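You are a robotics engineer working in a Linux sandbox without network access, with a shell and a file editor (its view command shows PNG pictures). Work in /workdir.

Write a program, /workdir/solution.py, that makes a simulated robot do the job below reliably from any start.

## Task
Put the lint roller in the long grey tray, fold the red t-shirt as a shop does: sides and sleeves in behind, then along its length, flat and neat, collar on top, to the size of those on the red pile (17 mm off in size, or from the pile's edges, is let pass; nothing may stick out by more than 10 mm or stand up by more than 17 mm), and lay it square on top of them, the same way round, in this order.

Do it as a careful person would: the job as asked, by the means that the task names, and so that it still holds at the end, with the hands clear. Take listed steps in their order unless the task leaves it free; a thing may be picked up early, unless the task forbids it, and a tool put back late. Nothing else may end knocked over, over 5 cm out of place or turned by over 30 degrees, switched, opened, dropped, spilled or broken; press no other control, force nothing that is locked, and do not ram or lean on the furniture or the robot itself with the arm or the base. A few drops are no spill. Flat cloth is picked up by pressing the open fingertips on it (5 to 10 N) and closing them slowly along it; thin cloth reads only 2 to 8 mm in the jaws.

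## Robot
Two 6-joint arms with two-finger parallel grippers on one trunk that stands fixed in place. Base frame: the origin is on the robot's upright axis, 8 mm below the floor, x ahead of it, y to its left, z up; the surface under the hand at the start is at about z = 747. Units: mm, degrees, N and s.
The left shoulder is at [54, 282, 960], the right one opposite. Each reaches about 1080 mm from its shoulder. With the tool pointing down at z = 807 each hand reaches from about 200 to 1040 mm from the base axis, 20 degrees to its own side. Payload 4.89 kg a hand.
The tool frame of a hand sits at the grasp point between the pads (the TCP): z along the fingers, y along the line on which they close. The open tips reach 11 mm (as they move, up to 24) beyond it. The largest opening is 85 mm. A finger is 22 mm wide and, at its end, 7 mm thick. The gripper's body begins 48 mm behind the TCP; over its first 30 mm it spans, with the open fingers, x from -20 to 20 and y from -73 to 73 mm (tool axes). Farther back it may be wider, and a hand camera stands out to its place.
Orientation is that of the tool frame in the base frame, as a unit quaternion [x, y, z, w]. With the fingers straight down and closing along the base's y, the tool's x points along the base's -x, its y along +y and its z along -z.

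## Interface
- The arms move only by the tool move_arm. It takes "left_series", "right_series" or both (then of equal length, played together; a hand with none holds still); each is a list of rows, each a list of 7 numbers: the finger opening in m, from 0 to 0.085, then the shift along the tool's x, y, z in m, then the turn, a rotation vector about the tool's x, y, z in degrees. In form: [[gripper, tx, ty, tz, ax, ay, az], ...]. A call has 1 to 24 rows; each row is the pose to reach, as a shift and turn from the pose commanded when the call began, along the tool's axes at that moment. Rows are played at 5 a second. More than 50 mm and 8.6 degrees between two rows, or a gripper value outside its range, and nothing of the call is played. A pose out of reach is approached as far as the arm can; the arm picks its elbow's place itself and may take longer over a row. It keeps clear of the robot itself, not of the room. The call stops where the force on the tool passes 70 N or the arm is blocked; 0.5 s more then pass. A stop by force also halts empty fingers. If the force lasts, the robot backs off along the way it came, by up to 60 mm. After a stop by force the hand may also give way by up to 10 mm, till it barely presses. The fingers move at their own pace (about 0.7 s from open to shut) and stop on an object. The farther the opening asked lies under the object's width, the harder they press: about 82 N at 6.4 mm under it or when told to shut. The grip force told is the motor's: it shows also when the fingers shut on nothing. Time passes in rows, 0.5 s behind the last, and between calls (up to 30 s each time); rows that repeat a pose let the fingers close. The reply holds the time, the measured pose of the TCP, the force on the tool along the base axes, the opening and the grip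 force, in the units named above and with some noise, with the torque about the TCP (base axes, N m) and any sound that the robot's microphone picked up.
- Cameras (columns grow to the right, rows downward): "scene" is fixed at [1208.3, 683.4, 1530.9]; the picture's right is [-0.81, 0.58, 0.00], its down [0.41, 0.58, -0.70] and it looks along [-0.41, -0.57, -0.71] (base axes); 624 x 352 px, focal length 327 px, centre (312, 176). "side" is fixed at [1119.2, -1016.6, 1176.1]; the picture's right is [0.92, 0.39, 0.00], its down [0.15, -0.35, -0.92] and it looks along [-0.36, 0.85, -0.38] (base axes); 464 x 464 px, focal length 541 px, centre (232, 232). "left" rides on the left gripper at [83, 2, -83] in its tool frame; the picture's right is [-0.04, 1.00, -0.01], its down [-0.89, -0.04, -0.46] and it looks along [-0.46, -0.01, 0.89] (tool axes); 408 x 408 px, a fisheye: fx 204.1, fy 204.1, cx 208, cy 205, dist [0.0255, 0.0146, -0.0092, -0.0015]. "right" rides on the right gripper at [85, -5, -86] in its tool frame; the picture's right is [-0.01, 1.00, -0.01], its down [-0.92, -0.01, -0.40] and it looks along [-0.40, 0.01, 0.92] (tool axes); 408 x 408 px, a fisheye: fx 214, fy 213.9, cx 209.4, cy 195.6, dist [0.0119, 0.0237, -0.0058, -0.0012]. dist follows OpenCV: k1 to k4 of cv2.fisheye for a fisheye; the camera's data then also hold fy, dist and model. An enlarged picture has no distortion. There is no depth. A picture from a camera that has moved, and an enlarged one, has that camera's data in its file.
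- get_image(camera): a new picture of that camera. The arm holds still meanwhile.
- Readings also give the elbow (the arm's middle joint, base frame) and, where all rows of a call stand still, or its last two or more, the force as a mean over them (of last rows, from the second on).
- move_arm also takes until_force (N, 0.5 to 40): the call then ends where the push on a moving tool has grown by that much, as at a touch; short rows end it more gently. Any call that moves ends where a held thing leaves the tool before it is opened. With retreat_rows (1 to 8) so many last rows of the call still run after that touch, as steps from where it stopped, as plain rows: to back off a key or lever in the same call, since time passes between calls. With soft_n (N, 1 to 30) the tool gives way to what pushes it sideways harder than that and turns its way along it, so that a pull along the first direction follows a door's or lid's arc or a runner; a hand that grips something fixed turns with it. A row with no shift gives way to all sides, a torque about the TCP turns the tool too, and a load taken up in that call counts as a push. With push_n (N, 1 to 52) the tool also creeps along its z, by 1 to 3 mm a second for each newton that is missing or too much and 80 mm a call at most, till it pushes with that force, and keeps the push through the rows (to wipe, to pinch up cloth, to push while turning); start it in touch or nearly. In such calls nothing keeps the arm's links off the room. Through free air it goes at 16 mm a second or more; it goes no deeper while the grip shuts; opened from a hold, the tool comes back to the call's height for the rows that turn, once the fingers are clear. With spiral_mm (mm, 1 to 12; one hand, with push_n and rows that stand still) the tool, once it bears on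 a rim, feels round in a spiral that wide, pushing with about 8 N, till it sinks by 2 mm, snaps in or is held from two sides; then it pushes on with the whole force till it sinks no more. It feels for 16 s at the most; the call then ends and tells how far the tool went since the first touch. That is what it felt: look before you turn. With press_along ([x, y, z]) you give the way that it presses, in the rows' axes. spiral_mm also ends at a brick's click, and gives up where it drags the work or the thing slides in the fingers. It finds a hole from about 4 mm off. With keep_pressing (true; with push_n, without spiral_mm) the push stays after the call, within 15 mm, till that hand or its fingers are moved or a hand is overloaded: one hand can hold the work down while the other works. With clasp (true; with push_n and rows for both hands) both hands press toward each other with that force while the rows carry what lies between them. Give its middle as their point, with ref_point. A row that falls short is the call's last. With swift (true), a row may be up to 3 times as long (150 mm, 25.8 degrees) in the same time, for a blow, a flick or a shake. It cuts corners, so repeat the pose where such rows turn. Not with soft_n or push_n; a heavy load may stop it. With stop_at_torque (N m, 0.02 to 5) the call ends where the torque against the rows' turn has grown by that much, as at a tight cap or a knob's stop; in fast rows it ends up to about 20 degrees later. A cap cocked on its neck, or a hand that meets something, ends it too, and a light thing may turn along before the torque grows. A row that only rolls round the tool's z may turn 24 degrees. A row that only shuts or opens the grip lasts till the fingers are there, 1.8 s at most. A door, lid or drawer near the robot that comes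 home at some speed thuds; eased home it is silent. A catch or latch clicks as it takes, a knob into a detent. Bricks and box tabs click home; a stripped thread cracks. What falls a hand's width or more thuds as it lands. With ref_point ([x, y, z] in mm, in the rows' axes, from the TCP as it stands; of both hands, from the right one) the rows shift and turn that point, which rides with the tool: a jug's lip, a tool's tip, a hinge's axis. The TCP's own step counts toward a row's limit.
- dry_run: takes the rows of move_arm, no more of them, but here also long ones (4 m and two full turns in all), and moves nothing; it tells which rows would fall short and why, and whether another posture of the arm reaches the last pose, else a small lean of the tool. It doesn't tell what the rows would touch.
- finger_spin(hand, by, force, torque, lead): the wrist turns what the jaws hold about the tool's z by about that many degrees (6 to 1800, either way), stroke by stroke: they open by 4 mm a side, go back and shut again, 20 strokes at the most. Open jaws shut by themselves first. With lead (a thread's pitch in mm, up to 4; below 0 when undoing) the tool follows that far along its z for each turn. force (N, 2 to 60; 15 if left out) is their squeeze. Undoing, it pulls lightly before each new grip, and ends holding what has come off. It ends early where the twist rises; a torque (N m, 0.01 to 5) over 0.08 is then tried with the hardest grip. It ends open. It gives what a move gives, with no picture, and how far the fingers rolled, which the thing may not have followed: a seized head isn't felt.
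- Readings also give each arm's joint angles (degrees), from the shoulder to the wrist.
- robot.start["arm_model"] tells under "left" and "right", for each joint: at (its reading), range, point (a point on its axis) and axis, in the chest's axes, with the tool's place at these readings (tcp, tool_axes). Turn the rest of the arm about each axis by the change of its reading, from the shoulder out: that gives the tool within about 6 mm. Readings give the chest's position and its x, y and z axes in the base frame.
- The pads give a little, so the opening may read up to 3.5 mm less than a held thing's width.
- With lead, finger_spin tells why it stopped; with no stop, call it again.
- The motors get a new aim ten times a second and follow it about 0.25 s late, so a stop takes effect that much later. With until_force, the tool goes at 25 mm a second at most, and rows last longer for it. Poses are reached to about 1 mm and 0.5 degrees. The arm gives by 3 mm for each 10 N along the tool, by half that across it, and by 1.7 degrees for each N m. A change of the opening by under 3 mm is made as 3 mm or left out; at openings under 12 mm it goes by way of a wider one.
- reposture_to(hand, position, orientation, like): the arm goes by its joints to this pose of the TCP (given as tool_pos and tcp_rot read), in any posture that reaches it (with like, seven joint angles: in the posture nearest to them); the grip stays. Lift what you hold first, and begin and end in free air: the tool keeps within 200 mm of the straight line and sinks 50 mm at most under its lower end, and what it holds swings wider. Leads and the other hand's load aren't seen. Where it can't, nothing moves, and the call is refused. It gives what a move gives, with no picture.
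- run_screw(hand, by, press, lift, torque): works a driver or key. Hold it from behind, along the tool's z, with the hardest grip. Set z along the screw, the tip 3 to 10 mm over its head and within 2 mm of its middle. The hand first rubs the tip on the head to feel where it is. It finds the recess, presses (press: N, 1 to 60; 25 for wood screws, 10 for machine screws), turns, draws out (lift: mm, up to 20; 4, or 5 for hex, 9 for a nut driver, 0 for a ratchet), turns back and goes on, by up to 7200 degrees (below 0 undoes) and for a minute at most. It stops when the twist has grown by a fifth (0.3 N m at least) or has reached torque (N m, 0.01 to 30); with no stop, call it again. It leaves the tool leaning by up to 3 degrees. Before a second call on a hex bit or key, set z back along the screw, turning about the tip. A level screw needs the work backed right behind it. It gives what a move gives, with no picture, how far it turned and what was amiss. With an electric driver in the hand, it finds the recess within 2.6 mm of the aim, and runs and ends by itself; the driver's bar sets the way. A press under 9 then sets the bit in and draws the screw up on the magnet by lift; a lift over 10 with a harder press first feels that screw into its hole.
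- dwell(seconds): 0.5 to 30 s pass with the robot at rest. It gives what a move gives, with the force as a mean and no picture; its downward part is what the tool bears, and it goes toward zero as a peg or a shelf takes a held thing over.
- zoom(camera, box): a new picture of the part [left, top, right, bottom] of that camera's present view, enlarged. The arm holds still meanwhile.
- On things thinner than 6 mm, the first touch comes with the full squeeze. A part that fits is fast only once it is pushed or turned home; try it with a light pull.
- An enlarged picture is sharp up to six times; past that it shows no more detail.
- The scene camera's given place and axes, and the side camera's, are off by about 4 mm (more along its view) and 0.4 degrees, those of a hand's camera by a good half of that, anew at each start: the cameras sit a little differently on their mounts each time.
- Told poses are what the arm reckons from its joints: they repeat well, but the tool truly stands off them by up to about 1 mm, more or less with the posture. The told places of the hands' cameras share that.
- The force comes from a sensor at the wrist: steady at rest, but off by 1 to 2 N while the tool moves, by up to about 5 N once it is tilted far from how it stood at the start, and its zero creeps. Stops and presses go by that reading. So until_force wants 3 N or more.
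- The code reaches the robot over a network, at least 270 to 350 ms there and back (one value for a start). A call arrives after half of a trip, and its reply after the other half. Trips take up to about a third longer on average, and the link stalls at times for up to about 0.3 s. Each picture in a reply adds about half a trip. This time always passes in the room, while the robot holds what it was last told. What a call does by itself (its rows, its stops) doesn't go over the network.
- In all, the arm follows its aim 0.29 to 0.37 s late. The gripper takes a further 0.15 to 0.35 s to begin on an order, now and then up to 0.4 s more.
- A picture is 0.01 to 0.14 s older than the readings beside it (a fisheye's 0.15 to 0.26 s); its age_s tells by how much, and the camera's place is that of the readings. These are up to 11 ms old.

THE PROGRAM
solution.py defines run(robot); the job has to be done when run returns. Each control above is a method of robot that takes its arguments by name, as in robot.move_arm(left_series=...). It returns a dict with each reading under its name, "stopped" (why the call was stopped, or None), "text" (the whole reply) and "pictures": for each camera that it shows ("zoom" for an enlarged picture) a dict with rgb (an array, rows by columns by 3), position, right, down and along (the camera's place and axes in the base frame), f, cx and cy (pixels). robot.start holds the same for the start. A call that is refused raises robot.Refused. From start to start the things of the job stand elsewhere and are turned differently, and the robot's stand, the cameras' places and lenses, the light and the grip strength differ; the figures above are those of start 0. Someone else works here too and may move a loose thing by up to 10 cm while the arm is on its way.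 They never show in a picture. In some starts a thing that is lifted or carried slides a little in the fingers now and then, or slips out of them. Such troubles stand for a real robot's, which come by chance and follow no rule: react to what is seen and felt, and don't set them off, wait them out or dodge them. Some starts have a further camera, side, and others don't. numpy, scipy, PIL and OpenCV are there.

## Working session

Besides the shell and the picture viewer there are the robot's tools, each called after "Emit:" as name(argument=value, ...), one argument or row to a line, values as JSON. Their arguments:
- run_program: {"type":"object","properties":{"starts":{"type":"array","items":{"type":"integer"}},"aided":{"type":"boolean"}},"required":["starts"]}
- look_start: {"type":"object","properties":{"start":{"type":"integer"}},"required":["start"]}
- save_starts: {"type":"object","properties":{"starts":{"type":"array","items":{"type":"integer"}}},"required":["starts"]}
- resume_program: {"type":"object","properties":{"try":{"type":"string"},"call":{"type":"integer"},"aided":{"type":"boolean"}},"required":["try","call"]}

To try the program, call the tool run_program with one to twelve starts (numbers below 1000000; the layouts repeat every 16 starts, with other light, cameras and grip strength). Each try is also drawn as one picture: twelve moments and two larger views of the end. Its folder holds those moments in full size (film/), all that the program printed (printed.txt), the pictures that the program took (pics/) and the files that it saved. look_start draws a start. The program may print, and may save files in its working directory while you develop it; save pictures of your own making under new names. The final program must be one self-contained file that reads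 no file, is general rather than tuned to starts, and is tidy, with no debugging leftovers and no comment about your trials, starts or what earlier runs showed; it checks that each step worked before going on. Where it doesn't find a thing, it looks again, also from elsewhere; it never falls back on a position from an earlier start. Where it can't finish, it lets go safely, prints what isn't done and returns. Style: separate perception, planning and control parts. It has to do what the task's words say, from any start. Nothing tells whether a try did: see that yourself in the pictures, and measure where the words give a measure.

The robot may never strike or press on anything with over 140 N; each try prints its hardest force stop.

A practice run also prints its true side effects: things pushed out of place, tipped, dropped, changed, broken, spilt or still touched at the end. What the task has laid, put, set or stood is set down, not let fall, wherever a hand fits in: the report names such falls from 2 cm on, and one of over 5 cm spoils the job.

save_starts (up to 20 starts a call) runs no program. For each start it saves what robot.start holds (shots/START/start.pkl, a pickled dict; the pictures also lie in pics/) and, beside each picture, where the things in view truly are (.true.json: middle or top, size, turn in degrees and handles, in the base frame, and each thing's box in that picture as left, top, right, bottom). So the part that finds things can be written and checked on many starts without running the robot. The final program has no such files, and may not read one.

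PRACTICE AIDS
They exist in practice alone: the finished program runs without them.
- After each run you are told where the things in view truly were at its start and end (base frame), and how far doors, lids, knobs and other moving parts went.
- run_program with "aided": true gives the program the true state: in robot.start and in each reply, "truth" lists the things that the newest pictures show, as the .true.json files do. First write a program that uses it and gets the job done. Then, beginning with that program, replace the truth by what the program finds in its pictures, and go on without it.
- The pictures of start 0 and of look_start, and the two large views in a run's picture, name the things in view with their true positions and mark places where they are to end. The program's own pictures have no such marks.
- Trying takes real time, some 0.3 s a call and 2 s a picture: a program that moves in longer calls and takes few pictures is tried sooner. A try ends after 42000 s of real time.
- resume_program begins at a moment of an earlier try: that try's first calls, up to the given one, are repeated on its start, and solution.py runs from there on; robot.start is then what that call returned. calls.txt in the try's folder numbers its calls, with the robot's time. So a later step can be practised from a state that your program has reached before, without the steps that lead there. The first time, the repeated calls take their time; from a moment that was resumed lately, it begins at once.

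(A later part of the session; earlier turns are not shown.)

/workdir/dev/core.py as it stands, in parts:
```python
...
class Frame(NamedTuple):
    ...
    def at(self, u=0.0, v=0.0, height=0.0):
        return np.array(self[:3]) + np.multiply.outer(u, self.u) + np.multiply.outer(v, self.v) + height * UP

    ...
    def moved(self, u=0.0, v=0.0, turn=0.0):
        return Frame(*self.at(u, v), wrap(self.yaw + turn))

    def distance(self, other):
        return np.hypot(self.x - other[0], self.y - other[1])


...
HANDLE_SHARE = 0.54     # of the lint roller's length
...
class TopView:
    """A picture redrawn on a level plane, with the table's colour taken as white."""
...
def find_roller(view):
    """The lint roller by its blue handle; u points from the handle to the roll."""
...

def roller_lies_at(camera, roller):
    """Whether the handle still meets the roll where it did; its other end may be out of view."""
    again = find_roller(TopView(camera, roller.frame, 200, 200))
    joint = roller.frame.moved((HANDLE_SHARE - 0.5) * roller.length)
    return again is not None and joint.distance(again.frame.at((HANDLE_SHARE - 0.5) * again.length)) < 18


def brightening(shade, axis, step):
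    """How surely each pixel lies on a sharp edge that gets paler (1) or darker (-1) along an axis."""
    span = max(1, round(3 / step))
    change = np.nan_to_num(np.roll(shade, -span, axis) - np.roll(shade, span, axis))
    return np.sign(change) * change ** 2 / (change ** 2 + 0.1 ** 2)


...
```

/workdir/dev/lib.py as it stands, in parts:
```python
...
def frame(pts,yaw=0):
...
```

```bash
cd /workdir && sed -n 400,760p dev/core.py
```

```text
def pointing_down(yaw):
    """Fingers down and closing across the heading `yaw`, the camera behind them."""
    return Rotation.from_euler('z', yaw, degrees=True) * Rotation.from_quat([0, 1, 0, 0])


def leaned(rot, toward, angle):
    """The tool with its fingers swung toward a level direction."""
    return Rotation.from_rotvec(np.cross(toward, UP) * angle, degrees=True) * rot


def tips_at(point, rot, grip=0.0):
    """The pose that has the shut fingertips at a point."""
    return Pose(point - rot.apply([0, 0, tip_reach(0)]), rot, grip)


def tip_depth(rot, grip):
    """How far the lowest corner of the fingertips lies under the TCP."""
    x, y, z = rot.as_matrix()[2]
    return abs(x) * 10 + abs(y) * (grip / 2 + 6) - z * tip_reach(grip)


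def resting_at(point, rot, grip):
    """The pose that has the open fingers about a point, their lowest corner at its height."""
    return Pose(np.array([*tips_at(point, rot).tcp[:2], point[2] + tip_depth(rot, grip)]), rot, grip)


def hand_for(place):
    return 'left' if place.y > 0 else 'right'


def wrist_of(pose):
    return pose.tcp - pose.rot.apply([0, 0, WRIST_BEHIND])


def forearm_end(hand, pose):
    """The inner end of the joint between forearm and wrist; its axis runs along v."""
    wrist = wrist_of(pose) - ARM_BASE[hand]
    aside = np.degrees(np.arcsin(min(1, WRIST_ASIDE / np.hypot(*wrist[:2]))))
    plane = Frame(0, 0, 0, heading(wrist) + SIDE[hand] * aside)
    link = np.cross(pose.rot.apply([0, 0, 1]), plane.v)
    return Frame(*wrist_of(pose) - WRIST_LINK * link / np.linalg.norm(link), plane.yaw)


def reaches(hand, pose):
    end = forearm_end(hand, pose)
    return np.hypot(end.local(ARM_BASE[hand])[0], end.z - ARM_BASE[hand][2]) < FULL_STRETCH


def headroom(hand, pose, pile):
    """How far the joint at the end of the forearm stays from the pile, whose frame lies on its top."""
    length, radius = HOUSING
    end = forearm_end(hand, pose)
    u, v = pile.frame.local(end.at(0, SIDE[hand] * np.linspace(0, length, 8)))
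    over = abs(v) < pile.width / 2 + 25
    gaps = np.hypot(np.clip(abs(u[over]) - pile.length / 2, 0, None), max(0, end.z - pile.frame.z))
    return gaps.min(initial=np.inf) - radius


def leaning_to_reach(hand, point, rot, toward, most=40):
    """Shut fingertips at a point, leaning toward a direction as little as the arm's length allows."""
    for angle in range(0, most + 1, 2):
        pose = tips_at(point, leaned(rot, toward, angle))
        if reaches(hand, pose):
            return pose
    raise Trouble(f'the {hand} hand cannot reach {np.round(point)}')


def within_reach(hand, pose):
    """A pose, drawn toward the arm's base as far as it must be to be reached."""
    homeward = Frame(0, 0, 0, heading(ARM_BASE[hand] - pose.tcp)).u
    while not reaches(hand, pose):
        pose = pose.shifted(5 * homeward)
    return pose


def viewpoint(hand, frame, height):
    """The hand with its camera at a height over a place, or as near to there as it reaches."""
    return within_reach(hand, Pose(frame.at(CAMERA_OFFSET, 0, height - CAMERA_OFFSET), pointing_down(frame.yaw), OPEN))


def parked(hand, table):
    return Pose(np.array([470.0, 540.0 * SIDE[hand], table + 290]), pointing_down(0), OPEN)


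def roll_pose(hand, hold, height, grip=0.0):
    """The fingers on both sides of a roll that lies along `hold`, leaning across it if they must."""
    point = hold.at(height=height)
    outward = hold.v * np.copysign(1, (point - ARM_BASE[hand]) @ hold.v)
    return leaning_to_reach(hand, point, pointing_down(hold.yaw), outward, 20)._replace(grip=grip)


def can_take(hand, hold, height=70):
    try:
        return bool(roll_pose(hand, hold, height))
    except Trouble:
        return False


def lies_in(roller, tray):
    u, v = tray.frame.local([roller.frame.at(end * roller.length / 2) for end in (-1, 1)])
    return abs(u).max() < tray.length / 2 and abs(v).max() < tray.width / 2 - 12


def relay_place(shirt, hand, ahead):
    """Where `hand` lays the roller for the other one: on the bare table beside the shirt's body."""
    place = shirt.frame.moved(120 - CUT_MIDDLE + ahead, 225 * SIDE[hand])
    while not can_take(OTHER[hand], place.moved(15, 15 * SIDE[hand])):
        place = place._replace(y=place.y - 5 * SIDE[hand])
    return place


def pinch_points(shirt):
    """The side of the shirt that lies flat, and the two places to pinch on its fold line with their u."""
    hem = shirt.frame.moved(-CUT_MIDDLE)
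    fits = {side: fit_cut(cut_outline(side), shirt.outline, hem, (15, 8, 4)) for side in (1, -1)}
    disorder = {side: np.mean(np.clip(misses - 3, 0, 10)) for side, (_, misses) in fits.items()}
    side = 1 if disorder[1] < disorder[-1] + 0.1 else -1
    hem, cut = fits[side][0], cut_outline(side)
    corner = fit_cut(cut[(cut[:, 0] < 200) & (abs(cut[:, 1]) > 105)], shirt.outline, hem, (10, 4))[0]
    sleeve = fit_cut(cut[cut[:, 0] > 160], shirt.outline, hem, (6, 4))[0]
    hem_upturned = cKDTree(shirt.outline).query(corner.at(0, 60 * side)[:2])[0] > 9
    (hem_u, hem_v), (shoulder_u, shoulder_v) = HEM_SWEEP[0], SHOULDER_SWEEP[0]
    return side, [(Frame(*part.at(u, side * v), hem.yaw), u) for part, u, v in
                  ((corner, hem_u + UPTURNED_HEM * hem_upturned, hem_v), (sleeve, shoulder_u, shoulder_v))]


def sweep(hand, pinch, u, ways, strip, side, lean):
    """One hand's pinch, lift, way out, way back and way off the cloth for the side folds."""
    def pose(frame, along, across, height, tilt):
        rot = leaned(leaned(pointing_down(frame.yaw), frame.u, lean), -side * frame.v, tilt)
        return leaning_to_reach(hand, frame.at(along, side * across, height), rot, -SIDE[hand] * frame.v,
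                                20 if height > 120 else 0)

    start = resting_at(pinch.at(), pose(pinch, 0, 0, 55, 0).rot, 30)
    lift = [pose(pinch, 0, -5, 40, 0), pose(pinch, 0, -20, 150, 0), pose(strip, u, 75, 310, 0)]
    out, back, off = ([pose(strip, u, *step) for step in way] for way in (*ways, SWEEP_OFF))
    return start, lift + out[:1], out[1:], back, off


def side_fold_plans(shirt, pile):
    """Frames for the strip, each with the hands' sweeps; first those in which the hands lean the least."""
    side, pinches = pinch_points(shirt)
    hem = shirt.frame.moved(-CUT_MIDDLE)
    strips = [hem.moved(abs(turn), shift, turn) for shift in range(-120, 181, 20) for turn in (-7, 0, 7)]
    strips = sorted((strip for strip in strips if abs(strip.at(200)[1] - pile.frame.y) > PILE_CLEARANCE),
                    key=lambda strip: abs(strip.at(200)[1] - 20) + 4 * abs(strip.yaw - pile.frame.yaw))
    for leans in ((0, 26), (12, 26), (12, 30), (18, 34), (22, 38), (26, 42)):
        for strip, far in itertools.product(strips[:16], SIDE):
            try:
                plans = {hand: sweep(hand, *pinch, ways[1:], strip, side, lean) for hand, pinch, ways, lean
                         in zip((OTHER[far], far), pinches, (HEM_SWEEP, SHOULDER_SWEEP), leans)}
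            except Trouble:
                continue
            apart = np.linalg.norm(wrist_of(plans['left'][0]) - wrist_of(plans['right'][0]))
            room = min(headroom(hand, pose, pile) for hand, plan in plans.items() for pose in (plan[0], *plan[3]))
            if apart > WRIST_CLEARANCE and room > 10:
                yield strip, plans


def abreast(hand, frame, lean, tilt):
    """The tool closing along a frame, its camera outward and its fingers swung inward and ahead."""
    side = SIDE[hand]
    return leaned(leaned(pointing_down(frame.yaw - 90 * side), -side * frame.v, lean), frame.u, tilt)


def flap_hold(strip):
    return np.clip(strip.width - FLAP_HOLD, 34, 58)


def ways_abreast(frame, spread, leans, steps, most_tilt=80):
    """Both hands' ways side by side, and by how much they had to tilt on and then stay back to reach."""
    ways, shortfall = {hand: [] for hand in SIDE}, 0
    for u, height, tilt in steps:
        for more in range(0, 200, 2):
            back = max(0, tilt + more - most_tilt)
            poses = {hand: tips_at(frame.at(u - back, side * spread, height),
                                   abreast(hand, frame, leans[hand], tilt + more - back)) for hand, side in SIDE.items()}
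            if all(reaches(*reach) for reach in poses.items()):
                break
        shortfall = max(shortfall, more)
        for hand, pose in poses.items():
            ways[hand].append(pose)
    return ways, shortfall


def plan_length_fold(strip):
    """The hands' pinches at the strip's waist, and their ways up and down."""
    hem, spread = strip.frame.moved(-strip.length / 2), flap_hold(strip)
    share, opening = WAIST_PINCH
    leans = dict.fromkeys(SIDE, ABREAST_LEAN)
    pinches = {hand: resting_at(hem.at(share * strip.length, side * spread, 1), abreast(hand, hem, leans[hand], 0), opening)
               for hand, side in SIDE.items()}
    return pinches, *(ways_abreast(hem, spread, leans, steps)[0] for steps in (FOLD_UP, FOLD_DOWN))


def carry_plans(strip, packet, pile):
    """The hands' bites on the shirt's fold and their ways up, over, down and off, ending ever more upright."""
    depth, bite_tilt, opening = FOLD_BITE
    spread, leans, far = flap_hold(strip), dict.fromkeys(SIDE, ABREAST_LEAN), OTHER[hand_for(pile.frame)]
    while leans[far] < 38 and ways_abreast(pile.frame, spread, leans, CARRY_DOWN)[1] > 10:
        leans[far] += 2
    bites = {hand: resting_at(packet.frame.at(depth - packet.length / 2, side * spread, 0.5),
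                              abreast(hand, packet.frame, leans[hand], bite_tilt), opening)
             for hand, side in SIDE.items()}
    top = (CARRY_UP[-1][0], pile.frame.z - packet.frame.z + CARRY_DOWN[0][1], CARRY_DOWN[0][2])
    up = ways_abreast(packet.frame, spread, leans, (*CARRY_UP, top))[0]
    for less in range(0, 41, 5):
        legs = ([(u, height, tilt - less * np.clip((40 - u) / 120, 0, 1)) for u, height, tilt in steps]
                for steps in (CARRY_DOWN[:1], CARRY_DOWN[1:], CARRY_OFF))
        yield bites, up, *(ways_abreast(pile.frame, spread, leans, steps)[0] for steps in legs)


def plan_pats(pile):
    """Rows that press the open fingertips lightly on the shirt, place by place."""
    presses = [resting_at(pile.frame.at(u, v, PAT_HEIGHT), pointing_down(pile.frame.yaw), 45) for u, v in PATS]
    rows = []
    for press, following in zip(presses, presses[1:] + presses[-1:]):
        rows += [press.shifted(rise * UP) for rise in (42, 18, 0, 0.5, 38)]
        rows.append(press.shifted((following.tcp - press.tcp) / 2 + 44 * UP))
    return rows


def faults_of(stack, pile):
    """What keeps the shirt on the pile from passing."""
    ahead, aside = pile.frame.local(stack.frame.at())
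    swing = abs(np.sin(np.radians(stack.frame.yaw - pile.frame.yaw))) * stack.length / 2
    longer, wider = abs(stack.length - pile.length), abs(stack.width - pile.width)
    faults = {'it differs from the others in size': max(longer, wider) > SIZE_TOLERANCE,
              'it does not lie square': max(abs(ahead) + longer / 2, abs(aside) + swing + wider / 2) > SIZE_TOLERANCE,
              'a part of it sticks out': stack.sticks_out > STICK_OUT_TOLERANCE}
    return [fault for fault, found in faults.items() if found]


def stage(plans, index):
    return {hand: plan[index] for hand, plan in plans.items()}


# ----------------------------------------------------------------------------------------------
# Control
# ----------------------------------------------------------------------------------------------

class Arms:
    """Moves the hands through poses in the base frame, and keeps their latest readings."""
    ROWS_PER_SECOND, MOST_ROWS, TURN_RATE = 5, 23, 39.0

    def __init__(self, robot):
        self.robot = robot
        self.reading = robot.start
        self.grip = {hand: min(OPEN, self.gap(hand)) for hand in SIDE}

    def pose(self, hand):
        return Pose(np.array(self.reading[f'{hand}_tool_pos'], float),
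                    Rotation.from_quat(self.reading[f'{hand}_tcp_rot']), self.grip[hand])

    def gap(self, hand):
        return self.reading[f'{hand}_finger_gap']

    def holds(self, hand):
        return self.grip[hand] == 0 and self.gap(hand) > 0.8

    def push(self, hand):
        return self.reading[f'{hand}_ft_force'][2]

    def series(self, rows):
        """Each hand's poses as shifts and turns from where it is."""
        series = {}
        for hand, poses in rows.items():
            tcp, rot, _ = self.pose(hand)
            series[f'{hand}_series'] = [[pose.grip / 1000, *(rot.inv().apply(pose.tcp - tcp) / 1000).tolist(),
                                         *(rot.inv() * pose.rot).as_rotvec(degrees=True).tolist()] for pose in poses]
        return series

    def could_follow(self, ways):
        return 'short' not in self.robot.dry_run(**self.series(ways))['text']

    def play(self, rows, **options):
        """Plays each hand's poses as rows; tells whether a touch that was asked for ended them."""
        count = len(next(iter(rows.values())))
        for part in np.array_split(np.arange(count), -(-count // self.MOST_ROWS)):
            poses = {hand: rows[hand][max(0, part[0] - 1):part[-1] + 1] for hand in rows}
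            self.reading = self.robot.move_arm(**self.series(poses), **options)
            self.grip.update({hand: poses[hand][-1].grip for hand in poses})
            stopped = self.reading['stopped']
            if stopped and 'left the tool' in stopped:
                raise Slipped('what the hand held slipped out')
            if stopped and 'until_force' in options:
                return True
            if stopped:
                raise Trouble(f'the arm was stopped: {stopped}')
            if any(np.linalg.norm(self.pose(hand).tcp - poses[hand][-1].tcp) > 15 for hand in poses):
                raise FellShort('a hand fell short of its way')
        return False

    def follow(self, ways, speed=225.0, **options):
        """Moves the hands together, at an even pace, through equally many poses each."""
        ways = {hand: [self.pose(hand), *way] for hand, way in ways.items()}
        legs = np.max([[max(np.linalg.norm(b.tcp - a.tcp) / speed,
                            np.degrees((a.rot.inv() * b.rot).magnitude()) / self.TURN_RATE, 1e-3)
                        for a, b in zip(way, way[1:])] for way in ways.values()], 0)
        times = np.r_[0, np.cumsum(legs)]
        ticks = np.linspace(0, times[-1], int(np.ceil(times[-1] * self.ROWS_PER_SECOND)) + 1)[1:]
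        rows = {}
        for hand, way in ways.items():
            tcps = np.stack([np.interp(ticks, times, axis) for axis in np.array([pose.tcp for pose in way]).T], 1)
            rots = Slerp(times, Rotation.concatenate([pose.rot for pose in way]))(ticks)
            rows[hand] = [Pose(tcps[i], rots[i], way[leg].grip) for i, leg in enumerate(np.searchsorted(times, ticks))]
        return self.play(rows, **options)

    def travel(self, goals, clear):
        """Takes empty hands to their goals, keeping the TCP above the height `clear` on the way."""
        def raised(hand, pose):
            return within_reach(hand, pose.shifted((clear - pose.tcp[2]) * UP)) if pose.tcp[2] < clear else pose

        ways = {}
        for hand, goal in goals.items():
            start, end = raised(hand, self.pose(hand)), raised(hand, goal)
            turns = [(pose.rot * pointing_down(0).inv()).as_rotvec() for pose in (start, end)]
            halfway = Pose((start.tcp + end.tcp) / 2, Rotation.from_rotvec(np.mean(turns, 0)) * pointing_down(0),
                           goal.grip)
            ways[hand] = [start, halfway, end, goal]
        try:
            self.follow(ways)
        except FellShort:
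            if len(goals) == 1:
                raise
            for hand in sorted(goals, key=lambda hand: -SIDE[hand] * goals[hand].tcp[1]):
                self.travel({hand: goals[hand]}, clear)

    def feel_down(self, hand, depth):
        """Lowers a hand till it touches; gives its fingertips' height, or None if it met nothing."""
        touched = self.follow({hand: [self.pose(hand).shifted(-depth * UP)]}, 22, until_force=4)
        tcp, rot, _ = self.pose(hand)
        return tcp[2] - tip_depth(rot, self.gap(hand)) if touched else None

    def set_grip(self, hand, grip):
        self.grip[hand] = grip
        self.reading = self.robot.move_arm(**{f'{hand}_series': [[grip / 1000, 0, 0, 0, 0, 0, 0]] * 2})

    def pinch(self, poses, press):
        """Presses the open fingertips on cloth and shuts them; gives the gaps that remain."""
        self.follow({hand: [pose.shifted(12 * UP)] for hand, pose in poses.items()})
        unloaded = {hand: self.push(hand) for hand in poses}
        poses = {hand: pose.shifted(-press * UP) for hand, pose in poses.items()}
        self.play({hand: [pose.shifted(up * UP) for up in (6.5, 2.5, 0.7, 0)] for hand, pose in poses.items()})
        for _ in range(3):
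            missing = {hand: 5 - (self.push(hand) - unloaded[hand]) for hand in poses}
            if all(-5 < force < 2.5 for force in missing.values()):
                break
            poses = {hand: pose.shifted(-0.3 * missing[hand] * UP) for hand, pose in poses.items()}
            self.play({hand: [pose] for hand, pose in poses.items()})
        self.play({hand: [self.pose(hand).shifted(up * UP, 0) for up in (0.5, 1.0, 1.5)] for hand in poses})
        return {hand: self.gap(hand) for hand in poses}

    def bite(self, poses, ahead):
        """Slides the lower fingers under a fold and shuts the hands; gives the gaps that remain."""
        self.follow({hand: [pose.shifted(12 * UP - 25 * ahead), pose.shifted(-25 * ahead), pose]
                     for hand, pose in poses.items()}, 60)
        self.play({hand: [pose.shifted(step * ahead, 0) for step in (0.5, 1.0, 1.5)] for hand, pose in poses.items()})
        return {hand: self.gap(hand) for hand in poses}
```

```bash
cd /workdir && sed -n 760,1120p dev/core.py
```

```text
    def let_go(self, hands, opening, retreat=(5, 15, 35, 60)):
        """Opens the fingers a little and draws them back along themselves."""
        self.play({hand: [self.pose(hand).shifted(self.pose(hand).rot.apply([0, 0, -back]), opening)
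                          for back in (0.6, 1.2, 1.8, 2.4, *retreat)] for hand in hands})


class Eyes:
    """Finds things with the cameras, moving the hands to where they see them well."""
    WORK = Frame(770, 0, 747)
    STATIONS = ((690, 330), (600, 150), (720, 470), (520, 380))

    def __init__(self, robot, arms):
        self.robot, self.arms = robot, arms
        self.table = self.WORK.z

    def picture(self, camera):
        return self.robot.get_image(camera=camera)['pictures'][camera]

    def close_view(self, hand, frame, radius):
        """What the hand's camera shows about a place, enlarged where that adds detail."""
        camera = self.picture(hand)
        size = np.array(camera['rgb'].shape[1::-1])
        corners = project(camera, frame.at(radius * np.array([1, 1, -1, -1, 1, -1, 0, 0]),
                                           radius * np.array([1, -1, 1, -1, 0, 0, 1, -1])))
        low, high = np.clip(corners.min(0), 0, size), np.clip(corners.max(0), 0, size)
        if 20 < min(high - low) and max(high - low) < 0.65 * size[0]:
            camera = self.robot.zoom(camera=hand, box=[int(edge) for edge in (*low, *high)])['pictures']['zoom']
        return TopView(camera, frame, radius, radius)

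    def move_over(self, places, height):
        """Brings the cameras of some hands over places; a hand without a place stands aside."""
        goals = {hand: viewpoint(hand, Frame(*places[hand][:2], self.table), height) if hand in places
                 else parked(hand, self.table) for hand in SIDE}
        self.arms.travel(goals, self.table + 150)

    def survey(self, station):
        self.move_over({hand: (station[0], side * station[1]) for hand, side in SIDE.items()}, 440)
        return [self.picture(hand) for hand in SIDE]

    def spot(self, finder, level, cameras):
        """Roughly where a thing is on the whole table, or None."""
        found = [finder(TopView(camera, self.WORK._replace(z=self.table + level), 380, 690, 2.0)) for camera in cameras]
        ranked = [(not thing.whole, thing.frame.distance(camera['position']), thing.frame)
                  for thing, camera in zip(found, cameras) if thing]
        return min(ranked)[2] if ranked else None

    def hints(self, finder, level, last_seen):
        """Places to look for a thing at: where it was last, then where other views show it."""
        yield last_seen
        for station in self.STATIONS:
            yield self.spot(finder, level, self.survey(station))
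        yield self.spot(finder, level, [self.picture('scene')])

    def locate(self, name, finder, last_seen, level, radius, height):
        """A thing measured from right above, its outline taken to lie `level` over the table."""
        for place in self.hints(finder, level, last_seen):
            for _ in range(3 if place else 0):
                hand = hand_for(place)
                self.move_over({hand: (place.x - 0.14 * radius, place.y)}, height)
                thing = finder(self.close_view(hand, Frame(place.x, place.y, self.table + level), radius))
                if thing and thing.whole and thing.frame.distance(place) < 50:
                    return at_level(thing, self.table)
                place = thing.frame if thing else self.spot(finder, level, [self.picture(hand)])
                if place is None:
                    break
        raise Trouble(f'the {name} was not found')


class Job:
    """The steps of the task, each checked before the next begins."""

    def __init__(self, robot):
        self.arms = Arms(robot)
        self.eyes = Eyes(robot, self.arms)
        self.seen = {}
        self.table_felt = False
        self.shirt = self.pile = self.strip = self.packet = None
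        # For each thing: its finder, its outline's level, the radius to view and the camera's height.
        self.things = {
            'lint roller': (find_roller, 24, 170, 300),
            'tray': (find_tray, 22, 185, 340),
            'shirt': (find_shirt, 3, 330, 440),
            'pile': (lambda view: find_folded(view, (180, 300), (640, -1000)), 52, 160, 390),
            'strip': (lambda view: find_folded(view, (370, 490), self.seen['strip']), 8, 290, 420),
            'folded shirt': (lambda view: find_folded(view, (170, 310), self.seen['folded shirt']), 20, 165, 340),
            'stack': (lambda view: find_folded(view, (170, 330), self.pile.frame), 76, 160, 400),
        }

    @property
    def table(self):
        return self.eyes.table

    def locate(self, name):
        finder, *view = self.things[name]
        thing = self.eyes.locate(name, finder, self.seen.get(name), *view)
        self.seen[name] = thing.frame
        return thing

    def look_around(self):
        cameras = self.eyes.survey(Eyes.STATIONS[0])
        self.eyes.table = table_height(*cameras, Eyes.WORK)
        for name in ('lint roller', 'tray', 'shirt', 'pile'):
            self.seen[name] = self.eyes.spot(*self.things[name][:2], cameras)
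        self.shirt = self.locate('shirt')

    # The lint roller

    def stow_roller(self):
        """Puts the roller in the tray; where the tray's hand cannot reach it, the other one brings it nearer."""
        self.look_around()
        tray, tray_stays, roller = self.locate('tray'), False, None
        for _ in range(12):
            before, roller = roller, self.locate('lint roller')
            roller_stays = before is not None and roller.frame.distance(before.frame) < 8
            if roller.frame.distance(tray.frame) < tray.length / 2 and lies_in(roller, self.locate('tray')):
                return
            tray_hand = hand_for(tray.frame)
            turn = 180 * (abs(wrap(roller.frame.yaw - 10 * SIDE[tray_hand])) > 90)
            hold = roller.frame.moved(ROLL_BALANCE * roller.length, 0, turn)
            ahead = -hold.local(roller.frame.at())[0]
            hand = tray_hand if can_take(tray_hand, hold) else OTHER[tray_hand]
            try:
                if not self.pick_roller(hand, roller, hold, roller_stays):
                    continue
                if hand != tray_hand:
                    self.lay_roller(hand, relay_place(self.shirt, hand, ahead))
                    continue
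                if self.roller_to_tray(hand, hold, tray, ahead, tray_stays):
                    continue
            except Slipped:
                self.seen['lint roller'] = Frame(*self.arms.pose(hand).tcp)
                self.arms.set_grip(hand, 60)
            former, tray = tray, self.locate('tray')
            tray_stays = tray.frame.distance(former.frame) < 8
        raise Trouble('the lint roller would not go into the tray')

    def pick_roller(self, hand, roller, hold, roller_stays):
        """Takes the roller where it balances and lifts it; tells whether the hand has it."""
        arms = self.arms
        arms.travel({hand: roll_pose(hand, hold, 70, OPEN), OTHER[hand]: parked(OTHER[hand], self.table)},
                    self.table + 94)
        if not (roller_stays or roller_lies_at(self.eyes.picture(hand), at_level(roller, self.table + 26))):
            return False
        arms.follow({hand: [roll_pose(hand, hold, 52, 68)]}, 80)
        support = arms.feel_down(hand, 80)
        arms.follow({hand: [arms.pose(hand).shifted(9 * UP)]})
        arms.set_grip(hand, 0)
        held = 30 < arms.gap(hand) < 58
        if held and support is not None and not self.table_felt:
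            self.eyes.table, self.table_felt = support, True
        if held:
            self.carry_roller(hand, [arms.pose(hand).shifted(CARRY_HEIGHT * UP)], 100)
        else:
            arms.set_grip(hand, 68)
            arms.follow({hand: [arms.pose(hand).shifted(60 * UP)]})
        return held

    def carry_roller(self, hand, way, speed=180):
        try:
            self.arms.follow({hand: way}, speed)
        finally:
            if self.arms.gap(hand) < 10:
                raise Slipped('the lint roller slipped out')

    def lay_roller(self, hand, place):
        """Sets the held roller down at a place by touch, and lets go of it."""
        place = place._replace(z=self.table)
        self.carry_roller(hand, [roll_pose(hand, place, 5 + CARRY_HEIGHT)])
        for _ in range(2):
            touch = self.arms.feel_down(hand, CARRY_HEIGHT + 10)
            if touch is None or touch < self.table + 18:
                break
        self.arms.set_grip(hand, max(40, self.arms.gap(hand)) + 15)
        self.arms.follow({hand: [self.arms.pose(hand).shifted(60 * UP)]}, 150)
        self.seen['lint roller'] = place

    def roller_to_tray(self, hand, origin, tray, ahead, tray_stays):
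        """Brings the roller in past the pile; takes it back to `origin` if the tray has been moved."""
        place = tray.frame.moved(ahead)._replace(z=self.table)
        gate = Frame(min(place.x, 900), place.y - 280 * SIDE[hand], self.table, place.yaw)
        halfway = Frame(*(origin.at() + gate.at()) / 2)
        way = [within_reach(hand, tips_at(frame.at(height=5 + CARRY_HEIGHT), pointing_down(frame.yaw)))
               for frame in (halfway, gate) if (origin.y - gate.y) * SIDE[hand] < 0]
        self.carry_roller(hand, way + [roll_pose(hand, place, 5 + CARRY_HEIGHT)])
        arrived = tray_stays or tray_lies_at(self.eyes.picture(hand), at_level(tray, self.table + 22))
        if way and not arrived:
            self.carry_roller(hand, way[::-1])
        self.lay_roller(hand, place if arrived else origin)
        return arrived

    # The shirt

    def take_cloth(self, poses, least_gap, press):
        """Pinches cloth with both hands, pressing deeper each time that one gets too little."""
        for attempt in range(3):
            self.arms.travel({hand: pose.shifted(50 * UP) for hand, pose in poses.items()}, self.table + 70)
            if min(self.arms.pinch(poses, press + attempt).values()) > least_gap:
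                return
            self.arms.let_go(poses, poses['left'].grip)
        raise Trouble('the fingers did not get hold of the cloth')

    def carry_cloth(self, ways, speed):
        self.arms.follow(ways, speed)
        if not all(self.arms.holds(hand) for hand in ways):
            raise Slipped('the cloth slipped out of the fingers')

    def leave_cloth(self, ways, opening, speed):
        self.arms.let_go(ways, opening, ())
        self.arms.follow({hand: [pose._replace(grip=opening) for pose in way] for hand, way in ways.items()}, speed)

    def measure_pile(self):
        """Finds the pile, and the height of its top by touch."""
        pile = self.locate('pile')
        hand = hand_for(pile.frame)
        self.arms.travel({hand: tips_at(pile.frame.at(height=85), pointing_down(0), 40)}, self.table + 110)
        top = self.arms.feel_down(hand, 70)
        if top is None:
            raise Trouble('the top of the pile was not felt')
        self.pile = at_level(pile, top)

    def fold_sides(self):
        """Lifts the shirt by one fold line and lays it down to and fro, so that both sides end behind."""
        self.measure_pile()
        shirt = at_level(self.locate('shirt'), self.table + 2)
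        self.stand_clear()
        for place, plans in side_fold_plans(shirt, self.pile):
            if self.arms.could_follow({hand: [plan[0], *itertools.chain(*plan[1:])] for hand, plan in plans.items()}):
                break
        else:
            raise Trouble('the shirt lies out of reach')
        self.take_cloth(stage(plans, 0), 1.5, 0.5)
        for index, speed in ((1, 220), (2, 150), (3, 110)):
            self.carry_cloth(stage(plans, index), speed)
        self.leave_cloth(stage(plans, 4), 22, 100)
        self.seen['strip'] = place.moved(220)
        self.strip = self.locate('strip')
        if abs(self.strip.width - self.pile.width) > 30 or self.strip.sticks_out > 30:
            raise Trouble('the sides did not end behind the shirt')

    def fold_length(self):
        """Lifts the strip by its waist and lays it down toward the robot, the hem's half underneath."""
        pinches, up, down = plan_length_fold(at_level(self.strip, self.table + 2))
        self.take_cloth(pinches, 3.5, 1)
        self.carry_cloth(up, 150)
        self.carry_cloth(down, 130)
        self.arms.let_go(SIDE, 30)
        self.seen['folded shirt'] = self.strip.frame.moved(-35)
        self.packet = self.locate('folded shirt')
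        if abs(self.packet.length - self.pile.length) > 35:
            raise Trouble('the fold did not come out at the middle')

    def bite_fold(self):
        """Takes the folded shirt by its fold; gives the ways that bring it to the pile."""
        for _ in range(3):
            self.pile = at_level(self.locate('pile'), self.pile.frame.z)
            self.stand_clear()
            for bites, up, over, down, off in carry_plans(self.strip, self.packet, self.pile):
                spare = {hand: [pose.shifted(-20 * self.pile.frame.u) for pose in (down[hand][-1], *off[hand])]
                         for hand in SIDE}
                if self.arms.could_follow({hand: [bites[hand], *up[hand], *over[hand], *down[hand], *spare[hand]]
                                           for hand in SIDE}):
                    break
            else:
                raise Trouble('the pile lies out of reach')
            ahead = self.packet.frame.u
            self.arms.travel({hand: pose.shifted(45 * UP - 25 * ahead) for hand, pose in bites.items()}, self.table + 150)
            if min(self.arms.bite(bites, ahead).values()) > 2.5:
                return up, over, down, off
            self.arms.let_go(SIDE, 40)
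            self.packet = self.locate('folded shirt')
        raise Trouble('the fingers did not get hold of the fold')

    def stack(self):
        """Lays the folded shirt on the pile, collar first, and pats it flat."""
        *ways, off = self.bite_fold()
        for way, speed in zip(ways, (150, 180, 120)):
            self.carry_cloth(way, speed)
        self.leave_cloth(off, 30, 80)
        hand, pats = hand_for(self.pile.frame), plan_pats(self.pile)
        self.arms.travel({OTHER[hand]: parked(OTHER[hand], self.table)}, self.table + 170)
        self.arms.travel({hand: pats[0]}, self.table + 170)
        self.arms.play({hand: pats})
        self.seen['stack'] = self.pile.frame
        faults = faults_of(self.locate('stack'), self.pile)
        if faults:
            raise Trouble(f'the shirt lies on the pile, but {" and ".join(faults)}')

    def stand_clear(self):
        self.eyes.move_over({}, 0)

    def give_up(self):
        """Sets down what the hands still hold, lets go of it and stands clear."""
        holding = [hand for hand in SIDE if self.arms.holds(hand)]
        if holding:
            drop = min(self.arms.pose(hand).tcp[2] for hand in holding) - self.table - 30
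            with contextlib.suppress(Trouble):
                self.arms.follow({hand: [self.arms.pose(hand).shifted(-drop * UP)] for hand in holding}, 25, until_force=5)
            with contextlib.suppress(Trouble):
                self.arms.let_go(holding, min(OPEN, 22 + max(map(self.arms.gap, holding))))
        with contextlib.suppress(Trouble):
            self.stand_clear()


def run(robot):
    job = Job(robot)
    steps = [('put the lint roller in the tray', job.stow_roller),
             ('fold the sides in', job.fold_sides),
             ('fold the shirt along its length', job.fold_length),
             ('lay it square on the pile', job.stack),
             ('take the hands clear', job.stand_clear)]
    for number, (_, step) in enumerate(steps):
        try:
            step()
        except (Trouble, robot.Refused) as trouble:
            print(f'Stopped: {trouble}. Not done: {"; ".join(name for name, _ in steps[number:])}.')
            with contextlib.suppress(robot.Refused):
                job.give_up()
            return
    print('Done: the lint roller is in the tray and the folded shirt is on the pile.')
```

```bash
cd /workdir && cat dev/t_again.py && cat dev/wrap.py && cat dev/exp_019.py && cat dev/d.py
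```

```text
import sys,glob,pickle,re,ast; sys.path.insert(0,'/workdir/dev')
from wrap import *
# pictures taken right before a pick: camera low over the roller
o=[]
for f in sorted(glob.glob('runs/01[5679]_*/c0[0-6]*_left.pkl')+glob.glob('runs/01[5679]_*/c0[0-6]*_right.pkl')):
    c,T=pickle.load(open(f,'rb')); t=T.get('lint roller')
    if not t or c['position'][2]>t['centre'][2]+200 or t['centre'][2]>785 or np.hypot(*(np.array(c['position'])-t['centre'])[:2])>200: continue
    a=find_roller(TopView(c,Frame(*t['centre'][:2],t['centre'][2]+4),200,200))
    R=Frame(*t['centre'],t['yaw']+90)
    if a is None: print(f,None); continue
    j=R.local(a.frame.at(.04*a.length)); m=R.local(a.frame.at(-.23*a.length))
    o.append(j)
    if np.hypot(j[0]-9,j[1])>12: print(f[5:],r(j),r(m),round(a.length),round(wrap(a.frame.yaw-R.yaw)),round(R.yaw))
print(len(o),np.median(o,0))
"""development harness: logs calls, truth and pictures"""
import os,time,pickle,traceback,numpy as np,cv2
import core
from core import *
T0=time.time()
def log(*a):
    with open('log.txt','a') as f: print(*a,file=f)
def start_no(): return int(os.getcwd().split('start')[-1].split('_')[0])
def r(x,n=0): 
    x=np.round(np.array(x,float),n); return (x.astype(int) if n==0 else x).tolist()
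class Proxy:
    def __init__(s,robot):
        s.robot=robot; s.start=robot.start; s.Refused=robot.Refused; s.truth={}; s.n=0; s.lastpic=None; s.note(robot.start)
    def note(s,rep):
        for t in sorted(rep.get('truth') or [],key=lambda t:t.get('centre',[0,0,0])[2]): s.truth[t['name']]=t
    def __getattr__(s,name):
        f=getattr(s.robot,name)
        def call(**kw):
            rep=f(**kw); s.note(rep); s.n+=1
            for k,c in (rep.get('pictures') or {}).items():
                s.lastpic=c; pickle.dump((c,dict(s.truth)),open(f'c{s.n:03d}_{kw.get("camera")}_{k}.pkl','wb'))
            if name=='dry_run' and 'short' in rep['text']: log(' dry',rep['text'][:260].replace('\n',' '))
            if name=='move_arm':
                with open('moves.txt','a') as o:
                    print(s.n,f"[{rep['t']:.0f}] rt{time.time()-T0:.0f}",*[f"{h[0]}:{r(rep[h+'_tool_pos'],1)} g{rep[h+'_finger_gap']} F{rep[h+'_ft_force']}" for h in SIDE if h+'_series' in kw],rep['stopped'] or '',[l[:300] for l in rep['text'].split('\n') if 'short' in l] or '',*[(k,rep[k]) for k in rep if 'short' in k or 'sound' in k or 'heard' in k],file=o)
            return rep
        return call
def rect(c,frame,hl,hw,step=1.):
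    u,v=np.meshgrid(np.arange(hl,-hl,-step),np.arange(hw,-hw,-step),indexing='ij')
    return cv2.remap(c['rgb'],project(c,frame.at(u,v)).astype(np.float32)-.5,None,cv2.INTER_CUBIC)[...,::-1]
class Dev(Job):
    def __init__(s,robot):
        s.p=Proxy(robot); Job.__init__(s,s.p); s.k=0
        pinch=s.arms.pinch
        def p2(*a,**k):
            g=pinch(*a,**k); log(' pinch',g); return g
        s.arms.pinch=p2
        bite=s.arms.bite
        def b2(*a,**k):
            g=bite(*a,**k); log(' bite',list(g.values()),[s.arms.push(h) for h in g]); return g
        s.arms.bite=b2
    def locate(s,name):
        t=Job.locate(s,name); s.k+=1
        tn={'tray':'long grey tray','shirt':'red t-shirt','pile':'folded red t-shirt','lint roller':'lint roller'}.get(name)
        tr=s.p.truth.get(tn)
        log(f"[{s.arms.reading['t']:.0f}] #{s.p.n} rt{time.time()-T0:.0f}",name,r(t.frame,1),*([r(t.length),r(t.width)] if name!='shirt' else []),*(['true',tr['centre'],tr.get('yaw')] if tr else []))
        if name in('strip','folded shirt','stack'):
            log('   widths',r(t.widths[::3]),'out',r(t.sticks_out)); s.rep(name,t.frame)
        if name not in('pile',): cv2.imwrite(f"t{s.k:02d}_{name.split()[0]}.png",rect(s.p.lastpic,Frame(t.frame.x,t.frame.y,s.table+s.things[name][1]),s.things[name][2]-20,min(s.things[name][2]-20,150 if name=='strip' else 999)))
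        return t
    def rep(s,tag,frame):
        t=s.p.truth.get('red t-shirt')
        if not t: return
        f=lambda q:r([*frame.local(q),q[2]-frame.z])
        log('  ',tag,'own',[f(q) for q in t['own_corners']],'neck',f(t['neck']),'mid',f(t['centre']),'top',r(t['top_z']-frame.z),'corn',[f(q)[:2] for q in t['corners']])
    def stereo(s,tag,P,hand='right'):
        cs=[]
        for v in (-40,40):
            s.arms.travel({hand:viewpoint(hand,P.moved(-10,v),300),OTHER[hand]:parked(OTHER[hand],s.table)},P.z+100)
            s.eyes.close_view(hand,P._replace(z=P.z+20),130); cs.append(s.p.lastpic)
        pickle.dump((cs,P),open(f'stereo_{tag}.pkl','wb'))
    def final(s,tag):
        t=s.p.truth['folded red t-shirt']; s.rep(tag,Frame(*t['centre'][:2],t['foot_top_z'][1],t['yaw']+90))
    def peek(s,tag,frame):
        s.p.get_image(camera='scene'); s.rep(tag,frame)
    def snap(s,name,p,rad=170,cams=('side','scene'),n=1):
        for cam in [c for c in cams if c in s.p.start['pictures']][:n]:
            c=s.p.start['pictures'][cam]; h,w=c['rgb'].shape[:2]
            u=project(c,p); k=rad*c['f']/np.linalg.norm(np.array(p)-c['position']); kv=k*h/w
            if w>h: k*=1.3;kv*=1.3
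            k=min(k,w/2);kv=min(kv,h/2); u=np.clip(u,[k,kv],[w-k,h-kv])
            q=s.p.zoom(camera=cam,box=[int(u[0]-k),int(u[1]-kv),int(u[0]+k),int(u[1]+kv)])
            cv2.imwrite(f'v_{name}_{cam}.png',q['pictures']['zoom']['rgb'][...,::-1])
def guarded(f):
    def run(robot):
        try: f(robot)
        except Exception: log(traceback.format_exc()); print('EXC')
    return run
import sys; sys.path.insert(0,'/workdir/dev')
from wrap import *
@guarded
def run(robot):
    N=start_no(); var=((141,8),(141,15),(147,8))[[272,274,276,277,278,279,280,281,282,283,285,286].index(N)%3]; core.FLAP_HOLD,core.FLAP_TWIST=var; log('VAR',var)
    j=Dev(robot); A=j.arms; j.look_around(); j.stow_roller()
    j.fold_sides(); j.fold_length(); K=j.packet.frame
    j.stack(); j.final('END'); P=j.pile.frame; j.stereo('k',P)
    j.pat([(40,47),(40,-47),(-25,-47),(-25,47),(-88,47),(-88,-47)])
    j.stereo('p',P); j.final('PAT'); j.snap('end',P.at(),150); j.stand_clear()
import sys,glob,re,ast
for d in sorted(glob.glob(f'runs/{sys.argv[1]}_*')):
    out=['== '+d.split('start')[-1]]; cur=''
    for l in open(d+'/log.txt'):
        l=l.strip().replace(', ',',')
        if l.startswith('VAR'): out[0]+=' '+l[4:]
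        elif m:=re.match(r'\[\d+\] #\d+ rt\d+ (strip|folded shirt|stack) (\[.*\]) (\d+)',l): cur=m[1]; L=m[3]
        elif l.startswith('widths'):
            w=ast.literal_eval(l.split()[1]); w=[w[0],w[len(w)//2],w[-1]] if cur=='strip' else w
            out.append(f' {cur[:5]} L{L} {w}'.replace(', ',','))
        elif m:=re.match(r'(strip|folded shirt|END|PAT) own (\S+) neck (\S+) mid (\S+) top (\d+) corn (\S+)',l):
            own=ast.literal_eval(m[2]); c=ast.literal_eval(m[6])
            if m[1]=='strip': out[-1]+=f' neck v{ast.literal_eval(m[3])[1]} top{m[5]}'
            elif m[1]=='PAT': out[-1]+=f' pat{m[5]}'
            else: out[-1]+=f' hem{own[0][:2]}{own[1][:2]} neck{ast.literal_eval(m[3])[:2]} top{m[5]}'.replace(', ',',')+(f' corn{c}'.replace(', ',',') if m[1]=='END' else '')
        elif l.startswith('pinch '): out[-1]+=' g'+'/'.join(re.findall(r'[\d.]+',l))
        elif l.startswith('bite') and 'own' not in l: out[-1]+=' '+l.split('] ')[0]+']'
        elif l.startswith(('core.','clipped','dry','note','solution.')) or 'Error' in l: out.append('  !'+l[:150])
    print('\n'.join(out))
```

```bash
cd /workdir; ls runs | tail -30; cat solution.py | head -30
```

```text
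016_start252
016_start253
016_start254
017_start256
017_start257
017_start258
017_start259
017_start261
017_start262
017_start265
017_start266
017_start267
017_start268
017_start269
017_start271
018_start0
018_start1
018_start2
019_start272
019_start274
019_start276
019_start277
019_start278
019_start279
019_start280
019_start281
019_start282
019_start283
019_start285
019_start286
import sys; sys.path.insert(0,'/workdir/dev')
from wrap import *
@guarded
def run(robot):
    N=start_no(); var=((141,8),(141,15),(147,8))[[272,274,276,277,278,279,280,281,282,283,285,286].index(N)%3]; core.FLAP_HOLD,core.FLAP_TWIST=var; log('VAR',var)
    j=Dev(robot); A=j.arms; j.look_around(); j.stow_roller()
    j.fold_sides(); j.fold_length(); K=j.packet.frame
    j.stack(); j.final('END'); P=j.pile.frame; j.stereo('k',P)
    j.pat([(40,47),(40,-47),(-25,-47),(-25,47),(-88,47),(-88,-47)])
    j.stereo('p',P); j.final('PAT'); j.snap('end',P.at(),150); j.stand_clear()
```

```bash
cd /workdir && python - <<'E'
s=open('dev/core.py').read()
a=s.index('def roller_lies_at'); b=s.index('def brightening')
s=s[:a]+'''def roller_lies_at(camera, roller):
    """Whether the middle of the handle, or the end that meets the roll, is still where it was."""
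    again = find_roller(TopView(camera, roller.frame, 200, 200))
    return again is not None and any(
        roller.frame.moved(share * roller.length).distance(again.frame.at(share * again.length)) < 18
        for share in (HANDLE_SHARE / 2 - 0.5, HANDLE_SHARE - 0.5))


'''+s[b:]
open('dev/core.py','w').write(s)
E
awk 'length>120{print FILENAME": "FNR": "length}' dev/core.py; python -m pyflakes dev/core.py 2>&1 | head; python -c "import ast;ast.parse(open('dev/core.py').read())"; cp dev/core.py solution.py; cp dev/core.py dev/core_020.py
```

```text
dev/core.py: 368: 121
dev/core.py: 578: 121
dev/core.py: 592: 124
dev/core.py: 1027: 122
dev/core.py: 1058: 123
python3.13: No module named pyflakes
```

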